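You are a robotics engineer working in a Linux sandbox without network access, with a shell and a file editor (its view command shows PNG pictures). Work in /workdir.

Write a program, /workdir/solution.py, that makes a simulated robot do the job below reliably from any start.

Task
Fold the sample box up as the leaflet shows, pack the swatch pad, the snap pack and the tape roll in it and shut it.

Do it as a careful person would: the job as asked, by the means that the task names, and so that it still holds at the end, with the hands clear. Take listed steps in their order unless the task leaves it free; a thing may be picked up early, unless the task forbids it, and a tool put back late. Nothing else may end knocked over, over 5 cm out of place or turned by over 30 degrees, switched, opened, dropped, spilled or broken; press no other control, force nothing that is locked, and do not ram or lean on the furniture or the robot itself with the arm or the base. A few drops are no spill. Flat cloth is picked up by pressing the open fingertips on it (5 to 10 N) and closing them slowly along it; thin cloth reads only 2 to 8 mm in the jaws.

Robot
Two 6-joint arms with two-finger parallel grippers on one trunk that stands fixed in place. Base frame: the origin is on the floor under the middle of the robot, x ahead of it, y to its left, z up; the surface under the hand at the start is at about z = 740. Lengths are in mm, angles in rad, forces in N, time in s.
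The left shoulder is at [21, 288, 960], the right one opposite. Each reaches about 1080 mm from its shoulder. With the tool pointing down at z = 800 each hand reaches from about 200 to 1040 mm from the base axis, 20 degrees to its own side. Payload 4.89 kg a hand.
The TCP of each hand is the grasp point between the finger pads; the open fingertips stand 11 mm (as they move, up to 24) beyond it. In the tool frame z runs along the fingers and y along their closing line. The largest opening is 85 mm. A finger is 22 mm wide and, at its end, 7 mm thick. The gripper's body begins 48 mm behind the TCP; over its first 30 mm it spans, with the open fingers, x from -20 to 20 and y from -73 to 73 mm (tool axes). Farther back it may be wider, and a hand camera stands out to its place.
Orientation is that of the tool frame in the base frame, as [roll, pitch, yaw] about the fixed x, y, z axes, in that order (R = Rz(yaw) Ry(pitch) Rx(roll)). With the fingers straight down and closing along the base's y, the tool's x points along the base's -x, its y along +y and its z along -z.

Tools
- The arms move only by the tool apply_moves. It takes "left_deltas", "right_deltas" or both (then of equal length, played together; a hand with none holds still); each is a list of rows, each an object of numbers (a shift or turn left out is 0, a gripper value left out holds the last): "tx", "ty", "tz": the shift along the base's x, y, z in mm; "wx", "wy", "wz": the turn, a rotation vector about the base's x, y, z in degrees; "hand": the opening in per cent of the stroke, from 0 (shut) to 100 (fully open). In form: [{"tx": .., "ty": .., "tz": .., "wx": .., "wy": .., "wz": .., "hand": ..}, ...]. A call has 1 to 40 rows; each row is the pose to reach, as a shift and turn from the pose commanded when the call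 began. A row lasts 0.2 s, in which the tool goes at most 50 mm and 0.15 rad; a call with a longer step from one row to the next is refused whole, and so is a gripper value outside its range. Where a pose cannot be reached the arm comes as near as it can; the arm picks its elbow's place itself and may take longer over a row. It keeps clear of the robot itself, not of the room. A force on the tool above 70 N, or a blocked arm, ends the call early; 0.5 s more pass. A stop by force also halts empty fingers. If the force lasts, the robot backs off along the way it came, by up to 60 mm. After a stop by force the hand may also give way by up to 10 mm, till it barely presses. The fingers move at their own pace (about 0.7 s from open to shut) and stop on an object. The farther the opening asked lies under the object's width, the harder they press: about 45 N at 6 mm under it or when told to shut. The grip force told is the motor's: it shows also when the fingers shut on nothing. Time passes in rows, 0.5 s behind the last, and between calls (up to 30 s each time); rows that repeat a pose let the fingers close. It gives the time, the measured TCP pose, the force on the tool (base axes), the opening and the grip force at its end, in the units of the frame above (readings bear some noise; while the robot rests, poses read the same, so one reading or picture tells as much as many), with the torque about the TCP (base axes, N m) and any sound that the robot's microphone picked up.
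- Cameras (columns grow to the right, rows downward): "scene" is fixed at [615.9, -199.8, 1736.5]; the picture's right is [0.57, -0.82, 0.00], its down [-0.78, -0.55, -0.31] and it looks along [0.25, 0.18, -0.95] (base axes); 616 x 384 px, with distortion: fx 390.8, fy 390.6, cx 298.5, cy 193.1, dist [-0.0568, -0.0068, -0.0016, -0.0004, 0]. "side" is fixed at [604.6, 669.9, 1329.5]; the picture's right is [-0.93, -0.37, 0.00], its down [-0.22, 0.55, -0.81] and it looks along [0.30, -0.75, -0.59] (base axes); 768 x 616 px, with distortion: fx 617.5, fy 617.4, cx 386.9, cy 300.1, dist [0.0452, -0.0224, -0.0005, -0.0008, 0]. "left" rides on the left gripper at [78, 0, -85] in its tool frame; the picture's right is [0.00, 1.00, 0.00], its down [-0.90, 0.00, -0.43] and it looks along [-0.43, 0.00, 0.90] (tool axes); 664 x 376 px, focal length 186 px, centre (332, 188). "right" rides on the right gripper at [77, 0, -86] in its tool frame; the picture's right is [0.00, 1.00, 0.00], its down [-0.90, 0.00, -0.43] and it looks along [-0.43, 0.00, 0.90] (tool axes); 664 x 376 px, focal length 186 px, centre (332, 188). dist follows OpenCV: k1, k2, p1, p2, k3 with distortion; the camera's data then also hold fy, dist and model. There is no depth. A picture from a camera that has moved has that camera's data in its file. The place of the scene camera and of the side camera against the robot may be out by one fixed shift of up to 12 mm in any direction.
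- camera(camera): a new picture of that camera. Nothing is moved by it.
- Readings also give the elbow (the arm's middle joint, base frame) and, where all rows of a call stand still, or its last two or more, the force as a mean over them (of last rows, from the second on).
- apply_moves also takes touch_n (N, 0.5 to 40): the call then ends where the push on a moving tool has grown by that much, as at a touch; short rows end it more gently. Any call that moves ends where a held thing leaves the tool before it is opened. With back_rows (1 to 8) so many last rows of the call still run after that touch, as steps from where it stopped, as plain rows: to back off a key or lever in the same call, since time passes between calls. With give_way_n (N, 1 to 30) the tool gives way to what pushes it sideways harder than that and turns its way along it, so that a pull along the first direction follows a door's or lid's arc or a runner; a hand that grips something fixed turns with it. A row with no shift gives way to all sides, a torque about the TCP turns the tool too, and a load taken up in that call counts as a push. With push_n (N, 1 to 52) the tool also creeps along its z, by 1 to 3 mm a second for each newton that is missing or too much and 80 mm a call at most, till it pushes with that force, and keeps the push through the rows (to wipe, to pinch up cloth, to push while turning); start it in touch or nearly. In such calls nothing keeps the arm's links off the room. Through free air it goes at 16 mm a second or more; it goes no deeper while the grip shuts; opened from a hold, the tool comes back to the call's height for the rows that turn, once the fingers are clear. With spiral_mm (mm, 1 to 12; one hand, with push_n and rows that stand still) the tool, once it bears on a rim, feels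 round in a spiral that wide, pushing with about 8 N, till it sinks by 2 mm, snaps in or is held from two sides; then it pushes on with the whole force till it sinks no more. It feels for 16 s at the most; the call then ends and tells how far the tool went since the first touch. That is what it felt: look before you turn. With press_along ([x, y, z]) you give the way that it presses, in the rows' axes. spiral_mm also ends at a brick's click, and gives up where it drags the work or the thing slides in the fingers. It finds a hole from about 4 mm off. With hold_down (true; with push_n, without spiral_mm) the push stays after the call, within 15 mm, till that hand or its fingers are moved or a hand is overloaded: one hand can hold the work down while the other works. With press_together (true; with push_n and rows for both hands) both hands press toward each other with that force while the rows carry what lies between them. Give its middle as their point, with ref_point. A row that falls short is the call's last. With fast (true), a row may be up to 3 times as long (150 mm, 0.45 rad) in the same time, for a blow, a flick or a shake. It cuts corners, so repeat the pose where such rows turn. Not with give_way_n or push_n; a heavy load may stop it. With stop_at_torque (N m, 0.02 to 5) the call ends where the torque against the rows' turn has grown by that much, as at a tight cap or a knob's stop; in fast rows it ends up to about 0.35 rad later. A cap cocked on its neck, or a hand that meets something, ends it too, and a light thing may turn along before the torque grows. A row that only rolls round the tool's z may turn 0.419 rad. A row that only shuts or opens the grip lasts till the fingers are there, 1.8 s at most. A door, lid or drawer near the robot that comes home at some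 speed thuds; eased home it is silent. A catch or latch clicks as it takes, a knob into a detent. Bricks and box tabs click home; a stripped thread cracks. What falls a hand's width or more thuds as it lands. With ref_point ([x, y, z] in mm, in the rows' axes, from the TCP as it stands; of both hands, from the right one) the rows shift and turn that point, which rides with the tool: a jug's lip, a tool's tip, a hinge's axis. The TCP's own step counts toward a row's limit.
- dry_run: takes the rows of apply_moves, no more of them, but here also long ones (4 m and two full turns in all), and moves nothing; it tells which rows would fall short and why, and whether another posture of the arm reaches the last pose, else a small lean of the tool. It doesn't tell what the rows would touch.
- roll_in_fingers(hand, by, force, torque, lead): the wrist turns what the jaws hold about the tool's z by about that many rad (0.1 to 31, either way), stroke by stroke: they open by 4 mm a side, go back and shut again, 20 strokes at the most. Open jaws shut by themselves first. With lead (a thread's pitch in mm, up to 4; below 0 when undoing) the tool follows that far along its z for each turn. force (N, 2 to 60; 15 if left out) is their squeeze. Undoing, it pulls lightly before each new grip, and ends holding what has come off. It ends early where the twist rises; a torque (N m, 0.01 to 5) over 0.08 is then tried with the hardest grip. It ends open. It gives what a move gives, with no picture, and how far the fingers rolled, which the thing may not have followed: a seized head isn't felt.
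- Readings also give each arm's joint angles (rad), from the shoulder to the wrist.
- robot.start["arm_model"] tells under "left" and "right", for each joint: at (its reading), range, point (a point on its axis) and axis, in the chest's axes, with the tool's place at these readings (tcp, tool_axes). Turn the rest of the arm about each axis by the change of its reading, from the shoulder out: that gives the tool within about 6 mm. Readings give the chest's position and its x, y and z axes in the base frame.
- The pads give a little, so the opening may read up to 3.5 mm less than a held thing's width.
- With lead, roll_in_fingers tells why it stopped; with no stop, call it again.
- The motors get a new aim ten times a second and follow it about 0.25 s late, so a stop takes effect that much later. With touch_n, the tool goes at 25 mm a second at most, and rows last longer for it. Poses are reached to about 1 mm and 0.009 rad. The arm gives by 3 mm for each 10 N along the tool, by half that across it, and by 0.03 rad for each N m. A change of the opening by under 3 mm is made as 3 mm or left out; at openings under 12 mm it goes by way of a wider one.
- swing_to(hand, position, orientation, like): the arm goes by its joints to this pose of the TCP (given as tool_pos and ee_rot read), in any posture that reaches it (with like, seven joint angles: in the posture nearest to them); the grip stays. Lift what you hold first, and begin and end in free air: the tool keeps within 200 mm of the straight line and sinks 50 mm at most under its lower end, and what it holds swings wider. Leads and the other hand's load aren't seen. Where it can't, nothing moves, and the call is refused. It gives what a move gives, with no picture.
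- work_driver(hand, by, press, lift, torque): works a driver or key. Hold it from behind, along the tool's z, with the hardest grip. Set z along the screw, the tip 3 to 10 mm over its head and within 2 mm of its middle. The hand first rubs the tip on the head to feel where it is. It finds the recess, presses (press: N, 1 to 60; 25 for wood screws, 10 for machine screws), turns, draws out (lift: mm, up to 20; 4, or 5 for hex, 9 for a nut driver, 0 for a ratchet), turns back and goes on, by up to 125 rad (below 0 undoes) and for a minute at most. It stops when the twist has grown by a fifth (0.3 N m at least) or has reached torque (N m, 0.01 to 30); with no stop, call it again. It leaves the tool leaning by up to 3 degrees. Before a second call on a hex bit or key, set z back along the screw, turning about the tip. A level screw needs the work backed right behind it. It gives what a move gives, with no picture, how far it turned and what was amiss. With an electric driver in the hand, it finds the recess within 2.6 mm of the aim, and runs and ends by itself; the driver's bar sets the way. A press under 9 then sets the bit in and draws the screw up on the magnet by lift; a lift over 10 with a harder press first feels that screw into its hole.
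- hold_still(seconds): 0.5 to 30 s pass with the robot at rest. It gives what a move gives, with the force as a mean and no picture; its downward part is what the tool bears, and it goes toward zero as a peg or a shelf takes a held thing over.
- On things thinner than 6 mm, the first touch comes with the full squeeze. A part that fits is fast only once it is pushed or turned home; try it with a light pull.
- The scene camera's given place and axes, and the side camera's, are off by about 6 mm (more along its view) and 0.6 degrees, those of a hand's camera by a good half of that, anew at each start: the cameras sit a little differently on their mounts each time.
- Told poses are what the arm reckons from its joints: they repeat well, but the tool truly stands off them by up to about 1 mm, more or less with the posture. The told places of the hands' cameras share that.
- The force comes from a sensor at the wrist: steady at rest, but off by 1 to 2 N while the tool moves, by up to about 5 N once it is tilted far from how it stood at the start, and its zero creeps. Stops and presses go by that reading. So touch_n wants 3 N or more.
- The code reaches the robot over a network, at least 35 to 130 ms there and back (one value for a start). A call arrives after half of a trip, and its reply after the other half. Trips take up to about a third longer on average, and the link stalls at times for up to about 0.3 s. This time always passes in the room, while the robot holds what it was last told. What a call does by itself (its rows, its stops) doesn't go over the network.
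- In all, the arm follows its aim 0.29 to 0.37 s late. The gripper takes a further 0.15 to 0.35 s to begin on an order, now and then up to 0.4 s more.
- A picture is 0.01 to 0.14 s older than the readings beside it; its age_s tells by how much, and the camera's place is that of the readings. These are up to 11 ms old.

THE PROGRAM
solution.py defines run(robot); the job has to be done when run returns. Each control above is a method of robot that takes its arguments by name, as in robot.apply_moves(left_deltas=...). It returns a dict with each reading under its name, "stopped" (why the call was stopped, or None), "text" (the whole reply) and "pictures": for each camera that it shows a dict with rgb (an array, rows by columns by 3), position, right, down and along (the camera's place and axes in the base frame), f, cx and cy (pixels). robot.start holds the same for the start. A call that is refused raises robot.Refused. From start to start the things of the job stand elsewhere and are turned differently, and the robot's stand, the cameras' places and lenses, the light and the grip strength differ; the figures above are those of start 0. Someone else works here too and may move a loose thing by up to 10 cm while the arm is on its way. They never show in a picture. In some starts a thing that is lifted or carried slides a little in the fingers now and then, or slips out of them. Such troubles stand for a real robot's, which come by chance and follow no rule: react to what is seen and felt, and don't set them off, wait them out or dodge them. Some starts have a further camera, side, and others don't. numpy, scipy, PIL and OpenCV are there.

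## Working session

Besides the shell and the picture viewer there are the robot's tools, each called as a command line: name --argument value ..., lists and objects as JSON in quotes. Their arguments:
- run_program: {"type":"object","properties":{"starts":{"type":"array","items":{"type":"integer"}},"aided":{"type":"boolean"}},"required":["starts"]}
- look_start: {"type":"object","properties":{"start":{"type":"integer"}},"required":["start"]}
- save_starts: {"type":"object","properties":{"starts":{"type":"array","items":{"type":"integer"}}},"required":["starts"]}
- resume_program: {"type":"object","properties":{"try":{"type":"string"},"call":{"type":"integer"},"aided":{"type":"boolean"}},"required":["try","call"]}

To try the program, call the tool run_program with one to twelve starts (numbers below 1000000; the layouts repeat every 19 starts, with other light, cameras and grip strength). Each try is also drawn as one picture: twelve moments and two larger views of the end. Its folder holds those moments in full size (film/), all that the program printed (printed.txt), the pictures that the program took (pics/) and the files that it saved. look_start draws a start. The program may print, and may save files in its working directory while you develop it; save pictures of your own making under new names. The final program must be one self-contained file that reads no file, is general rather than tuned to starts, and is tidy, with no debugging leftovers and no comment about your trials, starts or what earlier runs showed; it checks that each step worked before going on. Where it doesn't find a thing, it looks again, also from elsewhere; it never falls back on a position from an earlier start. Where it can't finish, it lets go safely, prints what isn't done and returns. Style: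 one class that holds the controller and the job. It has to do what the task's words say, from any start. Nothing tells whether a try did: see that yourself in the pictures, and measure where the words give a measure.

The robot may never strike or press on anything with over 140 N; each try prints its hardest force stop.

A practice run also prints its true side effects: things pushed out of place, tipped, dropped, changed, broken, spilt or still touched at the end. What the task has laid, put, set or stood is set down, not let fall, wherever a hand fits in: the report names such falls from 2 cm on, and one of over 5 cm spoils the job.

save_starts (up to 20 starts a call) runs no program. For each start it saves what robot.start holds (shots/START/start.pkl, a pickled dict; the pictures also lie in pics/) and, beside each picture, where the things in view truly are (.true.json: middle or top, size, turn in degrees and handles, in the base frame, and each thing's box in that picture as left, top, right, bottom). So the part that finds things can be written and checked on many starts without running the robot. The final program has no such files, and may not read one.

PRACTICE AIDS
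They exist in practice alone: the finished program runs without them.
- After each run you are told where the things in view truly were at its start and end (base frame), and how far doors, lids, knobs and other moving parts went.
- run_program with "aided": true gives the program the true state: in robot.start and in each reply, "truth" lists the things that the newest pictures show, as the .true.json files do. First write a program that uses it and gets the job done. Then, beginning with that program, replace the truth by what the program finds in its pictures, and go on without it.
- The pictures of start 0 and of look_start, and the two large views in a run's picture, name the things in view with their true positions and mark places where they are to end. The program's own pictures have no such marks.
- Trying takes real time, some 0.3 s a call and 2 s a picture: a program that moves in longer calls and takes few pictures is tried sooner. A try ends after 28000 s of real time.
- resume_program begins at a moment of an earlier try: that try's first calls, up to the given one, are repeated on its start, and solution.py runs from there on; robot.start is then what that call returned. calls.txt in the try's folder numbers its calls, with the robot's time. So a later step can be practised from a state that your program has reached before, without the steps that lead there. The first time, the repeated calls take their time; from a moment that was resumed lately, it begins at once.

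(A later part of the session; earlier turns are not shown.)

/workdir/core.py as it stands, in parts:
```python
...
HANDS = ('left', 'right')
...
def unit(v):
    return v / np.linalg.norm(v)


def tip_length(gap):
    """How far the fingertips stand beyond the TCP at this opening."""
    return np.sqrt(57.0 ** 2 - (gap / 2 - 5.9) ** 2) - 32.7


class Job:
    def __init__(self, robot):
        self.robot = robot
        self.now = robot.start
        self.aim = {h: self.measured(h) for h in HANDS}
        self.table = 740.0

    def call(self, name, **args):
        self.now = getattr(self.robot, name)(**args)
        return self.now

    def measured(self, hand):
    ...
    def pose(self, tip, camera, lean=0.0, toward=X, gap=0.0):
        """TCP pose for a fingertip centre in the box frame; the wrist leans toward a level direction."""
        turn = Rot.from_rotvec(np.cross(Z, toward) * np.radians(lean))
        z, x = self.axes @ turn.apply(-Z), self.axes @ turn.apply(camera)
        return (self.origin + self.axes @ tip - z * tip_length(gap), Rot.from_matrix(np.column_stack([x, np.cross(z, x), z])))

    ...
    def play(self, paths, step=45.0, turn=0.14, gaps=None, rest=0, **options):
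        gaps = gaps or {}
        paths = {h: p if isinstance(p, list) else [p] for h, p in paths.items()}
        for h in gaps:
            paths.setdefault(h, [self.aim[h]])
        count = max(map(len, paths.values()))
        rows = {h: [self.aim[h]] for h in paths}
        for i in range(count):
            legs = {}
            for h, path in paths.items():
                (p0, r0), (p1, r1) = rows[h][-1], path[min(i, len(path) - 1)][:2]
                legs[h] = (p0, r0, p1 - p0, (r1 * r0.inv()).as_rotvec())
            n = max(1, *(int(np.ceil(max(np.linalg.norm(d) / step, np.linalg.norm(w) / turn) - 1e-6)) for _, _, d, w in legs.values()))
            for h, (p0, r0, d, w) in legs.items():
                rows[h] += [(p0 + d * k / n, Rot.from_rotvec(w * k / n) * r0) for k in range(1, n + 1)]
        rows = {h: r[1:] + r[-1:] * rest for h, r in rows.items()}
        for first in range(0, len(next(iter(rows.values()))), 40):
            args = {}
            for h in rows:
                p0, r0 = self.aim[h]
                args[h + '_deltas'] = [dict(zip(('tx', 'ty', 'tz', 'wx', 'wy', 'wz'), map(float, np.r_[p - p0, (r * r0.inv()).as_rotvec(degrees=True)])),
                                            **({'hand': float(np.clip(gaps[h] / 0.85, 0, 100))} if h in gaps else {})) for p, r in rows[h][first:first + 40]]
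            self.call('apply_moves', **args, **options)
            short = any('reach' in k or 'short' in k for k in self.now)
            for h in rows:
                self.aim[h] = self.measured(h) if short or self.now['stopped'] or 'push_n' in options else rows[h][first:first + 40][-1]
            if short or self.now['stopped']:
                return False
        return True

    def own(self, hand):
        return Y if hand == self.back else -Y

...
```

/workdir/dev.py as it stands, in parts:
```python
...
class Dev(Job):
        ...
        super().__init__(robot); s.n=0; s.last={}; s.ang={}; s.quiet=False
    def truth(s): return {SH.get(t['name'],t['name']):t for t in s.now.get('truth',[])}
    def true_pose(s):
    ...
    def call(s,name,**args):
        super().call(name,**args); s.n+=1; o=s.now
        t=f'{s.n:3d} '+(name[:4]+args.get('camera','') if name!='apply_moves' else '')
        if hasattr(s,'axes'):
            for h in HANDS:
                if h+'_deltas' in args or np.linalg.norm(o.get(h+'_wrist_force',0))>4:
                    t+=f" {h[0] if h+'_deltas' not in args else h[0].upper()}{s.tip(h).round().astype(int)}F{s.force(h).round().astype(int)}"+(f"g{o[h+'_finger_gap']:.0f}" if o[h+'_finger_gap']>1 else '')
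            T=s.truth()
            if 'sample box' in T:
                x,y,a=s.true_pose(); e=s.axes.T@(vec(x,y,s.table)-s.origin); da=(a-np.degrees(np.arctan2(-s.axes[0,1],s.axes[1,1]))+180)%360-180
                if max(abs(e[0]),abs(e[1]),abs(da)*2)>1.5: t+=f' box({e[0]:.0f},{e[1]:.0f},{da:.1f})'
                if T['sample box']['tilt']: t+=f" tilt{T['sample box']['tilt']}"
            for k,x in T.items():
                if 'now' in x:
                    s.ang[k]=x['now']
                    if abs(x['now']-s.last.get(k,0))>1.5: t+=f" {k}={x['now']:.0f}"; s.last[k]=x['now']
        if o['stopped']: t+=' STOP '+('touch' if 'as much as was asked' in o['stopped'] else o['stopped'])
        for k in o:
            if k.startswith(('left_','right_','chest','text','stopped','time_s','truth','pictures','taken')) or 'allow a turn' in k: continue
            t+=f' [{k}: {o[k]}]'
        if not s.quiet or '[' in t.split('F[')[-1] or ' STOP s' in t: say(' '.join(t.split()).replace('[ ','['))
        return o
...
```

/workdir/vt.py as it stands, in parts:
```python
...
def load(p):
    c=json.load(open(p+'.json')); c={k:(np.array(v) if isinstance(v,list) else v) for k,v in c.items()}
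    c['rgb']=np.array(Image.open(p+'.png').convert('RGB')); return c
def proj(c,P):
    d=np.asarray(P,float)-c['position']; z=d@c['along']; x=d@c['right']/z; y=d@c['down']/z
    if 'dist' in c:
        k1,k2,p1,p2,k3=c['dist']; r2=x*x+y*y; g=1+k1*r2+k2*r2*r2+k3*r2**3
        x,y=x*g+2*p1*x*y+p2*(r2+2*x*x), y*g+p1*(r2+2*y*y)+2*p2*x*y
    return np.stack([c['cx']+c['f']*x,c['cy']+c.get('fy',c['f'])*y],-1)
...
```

View /workdir/v/a.png

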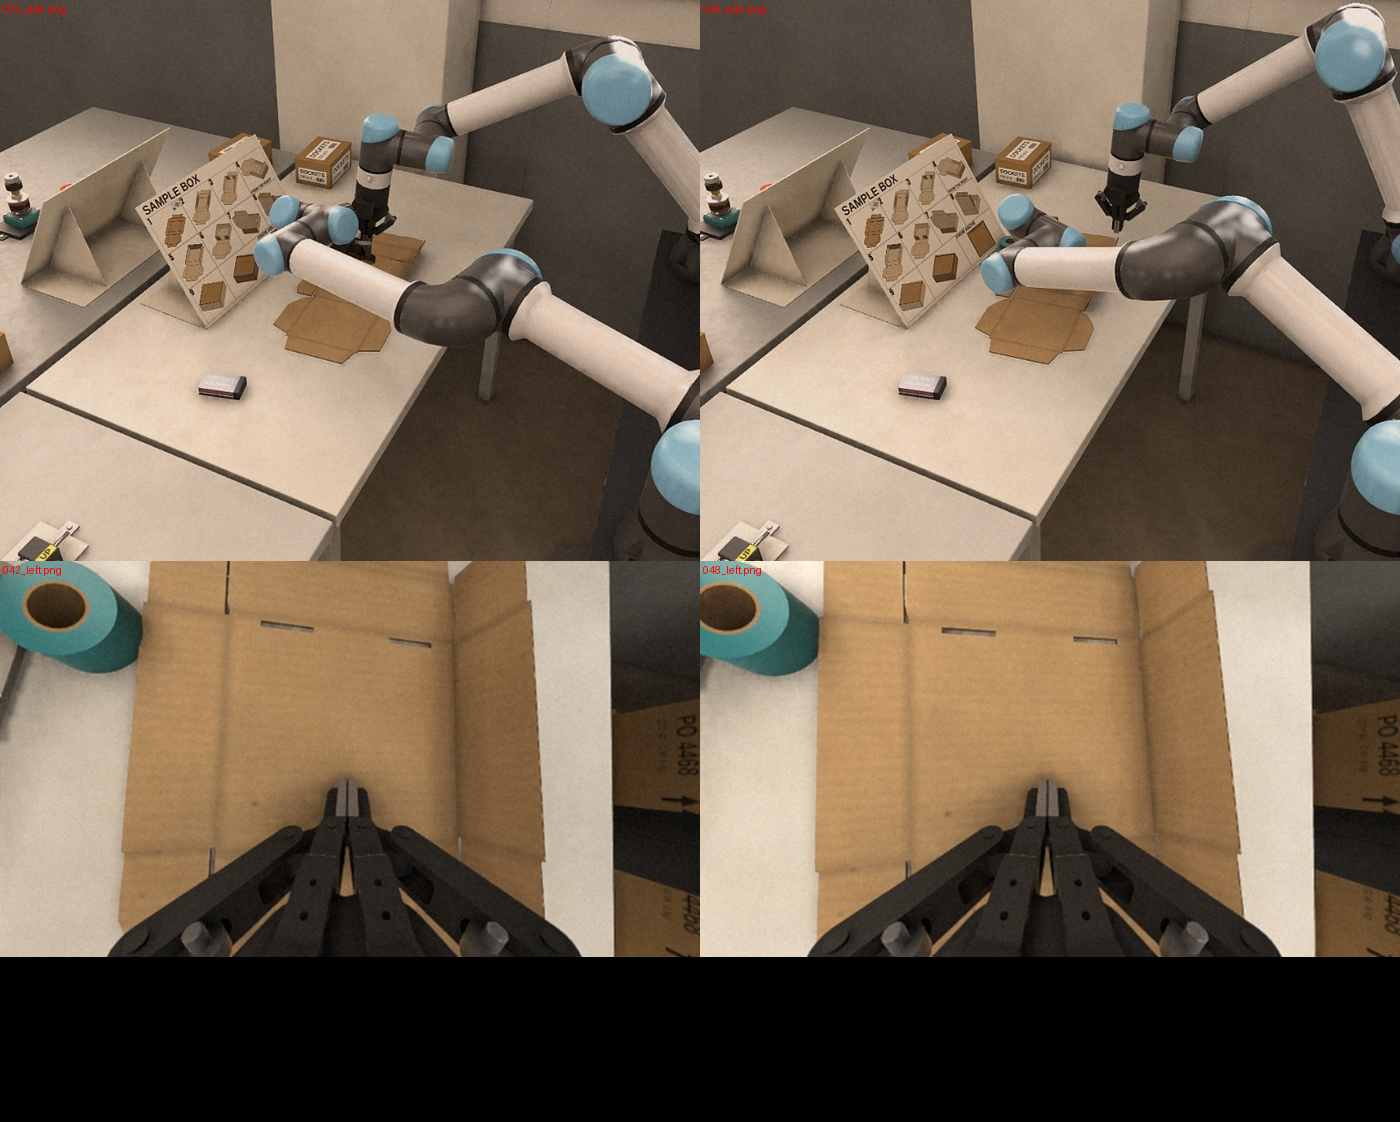

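```bash
cd /workdir
python3 - <<'EOF'
s=open('core.py').read()
arm='''
class Halt(Exception):
    """The job cannot go on from here."""


class Arm:
    """Kinematics of one arm, and spheres that enclose it."""

    def __init__(self, model, chest):
        used = [0, 1, 3, 4, 5, 6]
        self.used = used
        self.at = np.array(model['at'])[used]
        self.range = np.array(model['range'])[used]
        self.point = np.array(model['point'])[used] + chest
        self.axis = np.array([unit(np.array(model['axis'][i])) for i in used])
        self.tcp = np.array(model['tcp']) + chest
        self.turn = Rot.from_matrix(np.array(model['tool_axes']).T).as_matrix()

    def forward(self, q):
        r, t, points, axes = np.eye(3), np.zeros(3), [], []
        for p, a, turn in zip(self.point, self.axis, Rot.from_rotvec(self.axis * (q - self.at)[:, None]).as_matrix()):
            points.append(r @ p + t)
            axes.append(r @ a)
            r, t = r @ turn, t + r @ (p - turn @ p)
        return r @ self.tcp + t, r @ self.turn, np.array(points), np.array(axes)

    def solve(self, pose, q):
        """Joint angles near q that reach the pose, or None."""
        for _ in range(25):
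            p, r, points, axes = self.forward(q)
            error = np.r_[pose[0] - p, 300 * (pose[1] * Rot.from_matrix(r.T)).as_rotvec()]
            if np.linalg.norm(error) < 0.3:
                return q if np.all((q > self.range[:, 0] + 0.03) & (q < self.range[:, 1] - 0.03)) else None
            jac = np.vstack([np.cross(axes, p - points).T, 300 * axes.T])
            change = np.linalg.solve(jac.T @ jac + 4 * np.eye(6), jac.T @ error)
            q = q + change * min(1.0, 0.3 / np.abs(change).max())
        return None

    def spheres(self, q, gap):
        """Rows of x, y, z, radius; the fingers come first."""
        p, r, points, _ = self.forward(q)
        end, half = tip_length(gap), gap / 2
        hand = [(x, s * y, z, size) for s in (-1, 1) for x, y, z, size in
                [(sx, half + 3, end - depth, 7) for sx in (-5, 5) for depth in (7, 19)] +
                [(0, half + 9, end - 35, 15), (0, 26 + half * 0.65, end - 52, 17), (0, 46 + half * 0.2, -50, 20),
                 (0, 46 + half * 0.2, -70, 20), (0, 15 + half * 0.2, -42, 20)]]
        hand += [(85, 0, -100, 27), (55, 0, -108, 14)] + [(0, 0, z, 43) for z in range(-90, -261, -34)]
        hand = np.array(hand, float)
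        hand[:, :3] = hand[:, :3] @ r.T + p
        elbow, first, second, third = points[2], points[3], points[4], p - 242 * r[:, 2]
        links = [np.linspace(second + 0.2 * (second - third), third, 4), np.linspace(first + 0.15 * (first - second), second, 5),
                 np.linspace(elbow, first, 10)]
        return np.vstack([hand] + [np.c_[link, np.full(len(link), 46.0)] for link in links])


def clearance(a, b):
    return (np.linalg.norm(a[:, None, :3] - b[None, :, :3], axis=2) - a[:, None, 3] - b[None, :, 3]).min()


class Job:'''
s=s.replace('\nclass Job:',arm)
s=s.replace("        self.table = 740.0\n","        self.table = 740.0\n        self.arms = {h: Arm(self.arm_model()[h], np.array(self.now['chest position'])) for h in HANDS}\n\n    def arm_model(self):\n        return self.robot.start['arm_model']\n")
s=s.replace("        for first in range(0, len(next(iter(rows.values()))), 40):\n","""        self.check(rows, gaps)
        for first in range(0, len(next(iter(rows.values()))), 40):
""")
s=s.replace("""            if short or self.now['stopped']:
                return False
""","""            if short or (self.now['stopped'] and 'as much as was asked' not in self.now['stopped']):
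                raise Halt('a move ended early')
            if self.now['stopped']:
                return False
""")
s=s.replace("    def own(self, hand):",'''    def check(self, rows, gaps):
        """Refuses rows that are out of reach or bring the arms together."""
        q = {h: np.array(self.now[h + '_joint angles'])[self.arms[h].used] for h in HANDS}
        gap = {h: min(85.0, max(self.now[h + '_finger_gap'], gaps.get(h, 0))) for h in HANDS}
        body = {h: self.arms[h].spheres(q[h], gap[h]) for h in HANDS}
        self.least = before = clearance(*body.values())
        for i in range(len(next(iter(rows.values())))):
            for h in rows:
                q[h] = self.arms[h].solve(rows[h][i], q[h])
                if q[h] is None:
                    raise Halt('a pose is out of reach of the %s arm' % h)
                body[h] = self.arms[h].spheres(q[h], gap[h])
            self.least = min(self.least, clearance(*body.values()))
            if self.least < min(4.0, before - 1):
                raise Halt('the arms would come too close')

    def own(self, hand):''')
open('core.py','w').write(s)
s=open('dev.py').read()
s=s.replace("    def truth(s):","    def arm_model(s): return s.robot.start.get('arm_model') or pickle.load(open('/workdir/shots/0/start.pkl','rb'))['arm_model']\n    def truth(s):")
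s=s.replace("        if o['stopped']: t+=","        if getattr(s,'least',99)<15: t+=f' clear={s.least:.0f}'\n        if o['stopped']: t+=")
open('dev.py','w').write(s)
EOF
python3 -c "
from core import *; from vt import *; import pickle
tiles=[]
for i,cam in ((11,'scene'),(0,'side'),(13,'scene')):
    s=pickle.load(open(f'shots/{i}/start.pkl','rb')); c=s['pictures'][cam]; k=1.5 if cam=='scene' else 1
    im=cv2.resize(c['rgb'],None,fx=k,fy=k)
    for h in HANDS:
        a=Arm(s['arm_model'][h],np.array(s['chest position'])); S=a.spheres(a.at,85)
        for u,b in zip(proj(c,S[:,:3]),S): cv2.circle(im,tuple((u*k).astype(int)),int(k*b[3]*c['f']/((b[:3]-c['position'])@c['along'])),(0,255,0),1)
    tiles.append(im[:576])
Image.fromarray(np.hstack(tiles[:2])).save('v/a.png')
"
```

```text
(no output)
```

View /workdir/v/a.png

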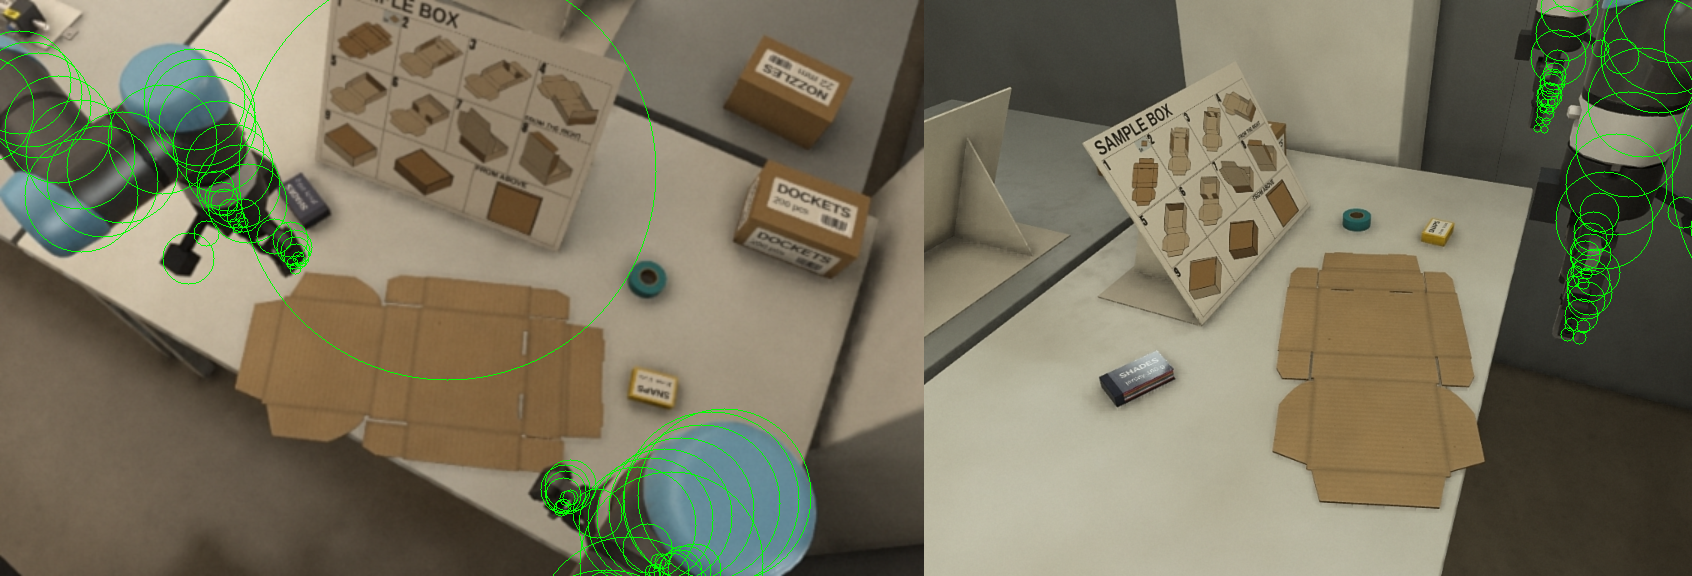

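```bash
cd /workdir && cat core.py
```

```text
import numpy as np
from scipy.spatial.transform import Rotation as Rot

X, Y, Z = np.eye(3)
HANDS = ('left', 'right')


def sin(a):
    return np.sin(np.radians(a))


def cos(a):
    return np.cos(np.radians(a))


def vec(*a):
    return np.array(a, float)


def unit(v):
    return v / np.linalg.norm(v)


def tip_length(gap):
    """How far the fingertips stand beyond the TCP at this opening."""
    return np.sqrt(57.0 ** 2 - (gap / 2 - 5.9) ** 2) - 32.7


class Halt(Exception):
    """The job cannot go on from here."""


class Arm:
    """Kinematics of one arm, and spheres that enclose it."""

    def __init__(self, model, chest):
        used = [0, 1, 3, 4, 5, 6]
        self.used = used
        self.at = np.array(model['at'])[used]
        self.range = np.array(model['range'])[used]
        self.point = np.array(model['point'])[used] + chest
        self.axis = np.array([unit(np.array(model['axis'][i])) for i in used])
        self.tcp = np.array(model['tcp']) + chest
        self.turn = Rot.from_matrix(np.array(model['tool_axes']).T).as_matrix()

    def forward(self, q):
        r, t, points, axes = np.eye(3), np.zeros(3), [], []
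        for p, a, turn in zip(self.point, self.axis, Rot.from_rotvec(self.axis * (q - self.at)[:, None]).as_matrix()):
            points.append(r @ p + t)
            axes.append(r @ a)
            r, t = r @ turn, t + r @ (p - turn @ p)
        return r @ self.tcp + t, r @ self.turn, np.array(points), np.array(axes)

    def solve(self, pose, q):
        """Joint angles near q that reach the pose, or None."""
        for _ in range(25):
            p, r, points, axes = self.forward(q)
            error = np.r_[pose[0] - p, 300 * (pose[1] * Rot.from_matrix(r.T)).as_rotvec()]
            if np.linalg.norm(error) < 0.3:
                return q if np.all((q > self.range[:, 0] + 0.03) & (q < self.range[:, 1] - 0.03)) else None
            jac = np.vstack([np.cross(axes, p - points).T, 300 * axes.T])
            change = np.linalg.solve(jac.T @ jac + 4 * np.eye(6), jac.T @ error)
            q = q + change * min(1.0, 0.3 / np.abs(change).max())
        return None

    def spheres(self, q, gap):
        """Rows of x, y, z, radius; the fingers come first."""
        p, r, points, _ = self.forward(q)
        end, half = tip_length(gap), gap / 2
        hand = [(x, s * y, z, size) for s in (-1, 1) for x, y, z, size in
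                [(sx, half + 3, end - depth, 7) for sx in (-5, 5) for depth in (7, 19)] +
                [(0, half + 9, end - 35, 15), (0, 26 + half * 0.65, end - 52, 17), (0, 46 + half * 0.2, -50, 20),
                 (0, 46 + half * 0.2, -70, 20), (0, 15 + half * 0.2, -42, 20)]]
        hand += [(85, 0, -100, 27), (55, 0, -108, 14)] + [(0, 0, z, 43) for z in range(-90, -261, -34)]
        hand = np.array(hand, float)
        hand[:, :3] = hand[:, :3] @ r.T + p
        elbow, first, second, third = points[2], points[3], points[4], p - 242 * r[:, 2]
        links = [np.linspace(second + 0.2 * (second - third), third, 4), np.linspace(first + 0.15 * (first - second), second, 5),
                 np.linspace(elbow, first, 10)]
        return np.vstack([hand] + [np.c_[link, np.full(len(link), 46.0)] for link in links])


def clearance(a, b):
    return (np.linalg.norm(a[:, None, :3] - b[None, :, :3], axis=2) - a[:, None, 3] - b[None, :, 3]).min()


class Job:
    def __init__(self, robot):
        self.robot = robot
        self.now = robot.start
        self.aim = {h: self.measured(h) for h in HANDS}
        self.table = 740.0
        self.arms = {h: Arm(self.arm_model()[h], np.array(self.now['chest position'])) for h in HANDS}

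    def arm_model(self):
        return self.robot.start['arm_model']

    def call(self, name, **args):
        self.now = getattr(self.robot, name)(**args)
        return self.now

    def measured(self, hand):
        return (np.array(self.now[hand + '_tool_pos'], float), Rot.from_euler('xyz', self.now[hand + '_ee_rot']))

    def set_box(self, x, y, yaw):
        across, along = vec(cos(yaw), sin(yaw), 0), vec(-sin(yaw), cos(yaw), 0)
        self.origin = vec(x, y, self.table)
        self.axes = np.column_stack([across * np.sign(across[0]), along, Z])
        self.back, self.front = HANDS if along[1] > 0 else HANDS[::-1]

    def pose(self, tip, camera, lean=0.0, toward=X, gap=0.0):
        """TCP pose for a fingertip centre in the box frame; the wrist leans toward a level direction."""
        turn = Rot.from_rotvec(np.cross(Z, toward) * np.radians(lean))
        z, x = self.axes @ turn.apply(-Z), self.axes @ turn.apply(camera)
        return (self.origin + self.axes @ tip - z * tip_length(gap), Rot.from_matrix(np.column_stack([x, np.cross(z, x), z])))

    def shifted(self, hand, shift):
        return (self.aim[hand][0] + self.axes @ shift, self.aim[hand][1])

    def force(self, hand):
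        return self.axes.T @ self.now[hand + '_wrist_force']

    def tip(self, hand):
        p, r = self.measured(hand)
        return self.axes.T @ (p + r.apply(Z) * tip_length(min(self.now[hand + '_finger_gap'], 85)) - self.origin)

    def play(self, paths, step=45.0, turn=0.14, gaps=None, rest=0, **options):
        gaps = gaps or {}
        paths = {h: p if isinstance(p, list) else [p] for h, p in paths.items()}
        for h in gaps:
            paths.setdefault(h, [self.aim[h]])
        count = max(map(len, paths.values()))
        rows = {h: [self.aim[h]] for h in paths}
        for i in range(count):
            legs = {}
            for h, path in paths.items():
                (p0, r0), (p1, r1) = rows[h][-1], path[min(i, len(path) - 1)][:2]
                legs[h] = (p0, r0, p1 - p0, (r1 * r0.inv()).as_rotvec())
            n = max(1, *(int(np.ceil(max(np.linalg.norm(d) / step, np.linalg.norm(w) / turn) - 1e-6)) for _, _, d, w in legs.values()))
            for h, (p0, r0, d, w) in legs.items():
                rows[h] += [(p0 + d * k / n, Rot.from_rotvec(w * k / n) * r0) for k in range(1, n + 1)]
        rows = {h: r[1:] + r[-1:] * rest for h, r in rows.items()}
        self.check(rows, gaps)
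        for first in range(0, len(next(iter(rows.values()))), 40):
            args = {}
            for h in rows:
                p0, r0 = self.aim[h]
                args[h + '_deltas'] = [dict(zip(('tx', 'ty', 'tz', 'wx', 'wy', 'wz'), map(float, np.r_[p - p0, (r * r0.inv()).as_rotvec(degrees=True)])),
                                            **({'hand': float(np.clip(gaps[h] / 0.85, 0, 100))} if h in gaps else {})) for p, r in rows[h][first:first + 40]]
            self.call('apply_moves', **args, **options)
            short = any('reach' in k or 'short' in k for k in self.now)
            for h in rows:
                self.aim[h] = self.measured(h) if short or self.now['stopped'] or 'push_n' in options else rows[h][first:first + 40][-1]
            if short or (self.now['stopped'] and 'as much as was asked' not in self.now['stopped']):
                raise Halt('a move ended early')
            if self.now['stopped']:
                return False
        return True

    def check(self, rows, gaps):
        """Refuses rows that are out of reach or bring the arms together."""
        q = {h: np.array(self.now[h + '_joint angles'])[self.arms[h].used] for h in HANDS}
        gap = {h: min(85.0, max(self.now[h + '_finger_gap'], gaps.get(h, 0))) for h in HANDS}
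        body = {h: self.arms[h].spheres(q[h], gap[h]) for h in HANDS}
        self.least = before = clearance(*body.values())
        for i in range(len(next(iter(rows.values())))):
            for h in rows:
                q[h] = self.arms[h].solve(rows[h][i], q[h])
                if q[h] is None:
                    raise Halt('a pose is out of reach of the %s arm' % h)
                body[h] = self.arms[h].spheres(q[h], gap[h])
            self.least = min(self.least, clearance(*body.values()))
            if self.least < min(4.0, before - 1):
                raise Halt('the arms would come too close')

    def own(self, hand):
        return Y if hand == self.back else -Y

    def lift_off(self, hand, height):
        self.play({hand: self.shifted(hand, Z * height)})
        self.aim[hand] = self.measured(hand)

    def hold(self, hand, x, y, force=35, z=3.0, lean=30):
        side = self.own(hand)
        def at(h):
            return self.pose(vec(x, y, z + h) + 11 * (cos(lean) * -side + sin(lean) * Z), -side, lean, side)
        self.play({hand: [at(80), at(6)]}, gaps={hand: 0})
        self.play({hand: at(-8)}, step=2, touch_n=5)
        self.play({hand: [self.aim[hand]] * 4}, push_n=force, hold_down=True, press_along=[0, 0, -1])

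    def fold(self, hand, crease, out, length, upto, camera, final=30.0):
        def at(r, h):
            return self.pose(crease + out * (r + 7) + Z * h, camera)
        def arc(r, angle, drop=0):
            return at(r * cos(angle), r * sin(angle) - drop)
        self.play({hand: [at(length + 6, 80), at(length + 6, 6)]}, gaps={hand: 0})
        self.play({hand: at(length + 6, -8)}, step=1.5, touch_n=4)
        r = length - 5.5
        self.play({hand: at(r, -0.5)}, step=3, rest=1)
        self.play({hand: [arc(r, a) for a in np.linspace(0, 70, 10)[1:]]}, step=10)
        self.play({hand: [at(length + 8, r * sin(70)), at(length + 8, 8)]}, step=20)
        path = [at(length * cos(a), min(length * sin(a) - 12, final)) for a in (35, 45, 55, 65, 75, 90)]
        path += [at(final * cos(a) + 1.5 * sin(a), 1.5 + final * sin(a) - 1.5 * cos(a)) for a in np.linspace(90, upto, 8)[1:]]
        self.play({hand: path}, step=10, rest=1)
        self.play({hand: [at(-5, 35), at(length, 40), at(length, 90)]}, step=20)

    def fold_ear(self, hand, sx, sy, side_angle, upto):
        """sx, sy: the corner's signs in the box frame."""
        up = vec(sx * cos(side_angle), 0, sin(side_angle))
        inward = vec(-sx * sin(side_angle), 0, cos(side_angle))
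        crease = vec(sx * 86.5, sy * 78.2, 1.5)
        camera = self.own(hand)
        def at(a, back=0.0, lift=0.0):
            face = -inward * cos(a) + Y * sy * sin(a)
            p = crease + up * 30 + 36 * (Y * sy * cos(a) + inward * sin(a)) + face * (1.5 + back)
            p = p + vec(7 * np.clip(face[0] * 3, -1, 1), 11 * np.clip(face[1] * 3, -1, 1), 0)
            return self.pose(vec(p[0], p[1], 28 + lift), camera)
        self.play({hand: [at(0, 15, 60), at(0, 15)]}, gaps={hand: 0})
        self.play({hand: [at(a) for a in np.linspace(0, upto, 14)]}, step=15, rest=1)
        self.play({hand: [at(a) for a in np.linspace(upto, 75, 7)] + [at(75, 3, 60)]}, step=20)
```

```bash
cd /workdir && cat dev.py && cat solution.py && cat L && cat sheet.py && cat vt.py && ls runs shots/0 shots/0/pics
```

```text
import numpy as np, pickle
from core import *
np.set_printoptions(precision=1, suppress=True, linewidth=200)
SH={'sample box '+k:v for k,v in {'left side':'Ls','right side':'Rs','left front ear':'Lfe','right front ear':'Rfe','front wall':'FW','wall top':'WT','inner wall':'IW','left back ear':'Lbe','right back ear':'Rbe','back wall':'BW','lid':'Lid','left lid wing':'Lw','right lid wing':'Rw','lid flap':'Flap'}.items()}
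PIV={'Ls':(-86.5,0),'Rs':(86.5,0),'FW':(0,-81.5),'BW':(0,81.5)}
def say(*a): open('log.txt','a').write(' '.join(map(str,a))+'\n')
class Dev(Job):
    def __init__(s, robot):
        super().__init__(robot); s.n=0; s.last={}; s.ang={}; s.quiet=False
    def arm_model(s): return s.robot.start.get('arm_model') or pickle.load(open('/workdir/shots/0/start.pkl','rb'))['arm_model']
    def truth(s): return {SH.get(t['name'],t['name']):t for t in s.now.get('truth',[])}
    def true_pose(s):
        T=s.truth(); b=T['sample box']; A=[(0,0)]; B=[b['centre'][:2]]
        pv=dict(PIV)
        if 'BW' in T and abs(T['BW']['now'])<2:
            pv['Lid']=(0,132.6)
            if 'Lid' in T and abs(T['Lid']['now'])<2: pv.update(Flap=(0,285.7),Lw=(-82,209.3),Rw=(82,209.3))
        if 'FW' in T and abs(T['FW']['now'])<2: pv['WT']=(0,-132.6)
        for k,v in pv.items():
            if k in T: A.append(v); B.append(T[k]['pivot'][:2])
        A=np.array(A)@[1,1j]; B=np.array(B)@[1,1j]
        q=np.sum((B-B.mean())*np.conj(A-A.mean()))+3000*np.exp(1j*np.radians(b['yaw'])); q/=abs(q); o=B.mean()-q*A.mean()
        return o.real,o.imag,np.degrees(np.angle(q))
    def frame(s): s.set_box(*s.true_pose())
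    def call(s,name,**args):
        super().call(name,**args); s.n+=1; o=s.now
        t=f'{s.n:3d} '+(name[:4]+args.get('camera','') if name!='apply_moves' else '')
        if hasattr(s,'axes'):
            for h in HANDS:
                if h+'_deltas' in args or np.linalg.norm(o.get(h+'_wrist_force',0))>4:
                    t+=f" {h[0] if h+'_deltas' not in args else h[0].upper()}{s.tip(h).round().astype(int)}F{s.force(h).round().astype(int)}"+(f"g{o[h+'_finger_gap']:.0f}" if o[h+'_finger_gap']>1 else '')
            T=s.truth()
            if 'sample box' in T:
                x,y,a=s.true_pose(); e=s.axes.T@(vec(x,y,s.table)-s.origin); da=(a-np.degrees(np.arctan2(-s.axes[0,1],s.axes[1,1]))+180)%360-180
                if max(abs(e[0]),abs(e[1]),abs(da)*2)>1.5: t+=f' box({e[0]:.0f},{e[1]:.0f},{da:.1f})'
                if T['sample box']['tilt']: t+=f" tilt{T['sample box']['tilt']}"
            for k,x in T.items():
                if 'now' in x:
                    s.ang[k]=x['now']
                    if abs(x['now']-s.last.get(k,0))>1.5: t+=f" {k}={x['now']:.0f}"; s.last[k]=x['now']
        if getattr(s,'least',99)<15: t+=f' clear={s.least:.0f}'
        if o['stopped']: t+=' STOP '+('touch' if 'as much as was asked' in o['stopped'] else o['stopped'])
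        for k in o:
            if k.startswith(('left_','right_','chest','text','stopped','time_s','truth','pictures','taken')) or 'allow a turn' in k: continue
            t+=f' [{k}: {o[k]}]'
        if not s.quiet or '[' in t.split('F[')[-1] or ' STOP s' in t: say(' '.join(t.split()).replace('[ ','['))
        return o
    def pic(s,c): return s.call('camera',camera=c)['pictures'][c]
    def angles(s): say('ANG',' '.join(f'{k}={v:.0f}' for k,v in s.ang.items() if abs(v)>1))
import sys; sys.path.insert(0,'/workdir')
from dev import *
def run(robot):
    d=Dev(robot); d.frame(); F,B=d.front,d.back
    d.play({F:d.pose(vec(-140,-100,150),-Y)})
    for sx in (-1,1):
        d.hold(B,-sx*50,0)
        d.fold(F,vec(sx*86.5,0,0),X*sx,50,146,-Y,final=32)
        d.lift_off(B,70); d.frame()
    d.pic('side')
    d.play({F:d.pose(vec(130,-120,100),-Y)})
    d.hold(B,0,55,force=25)
    for sx in (1,-1):
        d.fold_ear(F,sx,-1,70,160)
        d.pic(B)
    d.pic('side'); d.angles()
#!/bin/bash
r=$(ls -dt /workdir/runs/*${1}* | head -1); echo $r; cat $r/log.txt; tail -5 $r/printed.txt | cut -c1-200
import sys,glob,os
from PIL import Image, ImageDraw
# usage: sheet.py [run] [pattern] [crop x0,y0,x1,y1] [cols] [width]
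runs=sorted(glob.glob('/workdir/runs/*'),key=os.path.getmtime)
a=sys.argv[1:]+['']*5
run=[r for r in runs if a[0] in os.path.basename(r)][-1]
fs=[]
for p in (a[1] or '*').split(','): fs+=sorted(glob.glob(f'{run}/pics/{p}.png'))
fs=[f for f in fs if '/000_' not in f]
cols=int(a[3] or 3); w=int(a[4] or 500)
ims=[]
for f in fs:
    im=Image.open(f).convert('RGB')
    if a[2]: im=im.crop(tuple(map(int,a[2].split(','))))
    im=im.resize((w,int(w*im.size[1]/im.size[0])),Image.LANCZOS); ImageDraw.Draw(im).text((3,3),os.path.basename(f),fill=(255,0,0)); ims.append(im)
h=max(i.size[1] for i in ims); cols=min(cols,len(ims))
W=Image.new('RGB',(cols*w,h*((len(ims)+cols-1)//cols)))
for j,im in enumerate(ims): W.paste(im,((j%cols)*w,(j//cols)*h))
W.save('/workdir/v/a.png'); print(run,len(ims),W.size)
import numpy as np, cv2, json
from PIL import Image
def load(p):
    c=json.load(open(p+'.json')); c={k:(np.array(v) if isinstance(v,list) else v) for k,v in c.items()}
    c['rgb']=np.array(Image.open(p+'.png').convert('RGB')); return c
def proj(c,P):
    d=np.asarray(P,float)-c['position']; z=d@c['along']; x=d@c['right']/z; y=d@c['down']/z
    if 'dist' in c:
        k1,k2,p1,p2,k3=c['dist']; r2=x*x+y*y; g=1+k1*r2+k2*r2*r2+k3*r2**3
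        x,y=x*g+2*p1*x*y+p2*(r2+2*x*x), y*g+p1*(r2+2*y*y)+2*p2*x*y
    return np.stack([c['cx']+c['f']*x,c['cy']+c.get('fy',c['f'])*y],-1)
def rect(c,o,yaw,xr,yr,s=3,z=743):
    a=np.radians(yaw); ex=np.array([np.cos(a),np.sin(a),0]); ey=np.array([-np.sin(a),np.cos(a),0])
    X,Y=np.meshgrid(np.arange(xr[0],xr[1],1/s),np.arange(yr[0],yr[1],1/s),indexing='ij')
    P=np.array([o[0],o[1],z])+X[...,None]*ex+Y[...,None]*ey
    uv=proj(c,P).astype(np.float32)
    return cv2.remap(c['rgb'],uv[...,0],uv[...,1],cv2.INTER_CUBIC)
runs:
002_start0
003_start18
004_start18
005_start18
006_start18
007_start18
008_start18
009_start16
009_start18
009_start5
010_start5

shots/0:
pics
start.pkl

shots/0/pics:
000_left.json
000_left.png
000_left.true.json
000_right.json
000_right.png
000_right.true.json
000_scene.json
000_scene.png
000_scene.true.json
000_side.json
000_side.png
000_side.true.json
```

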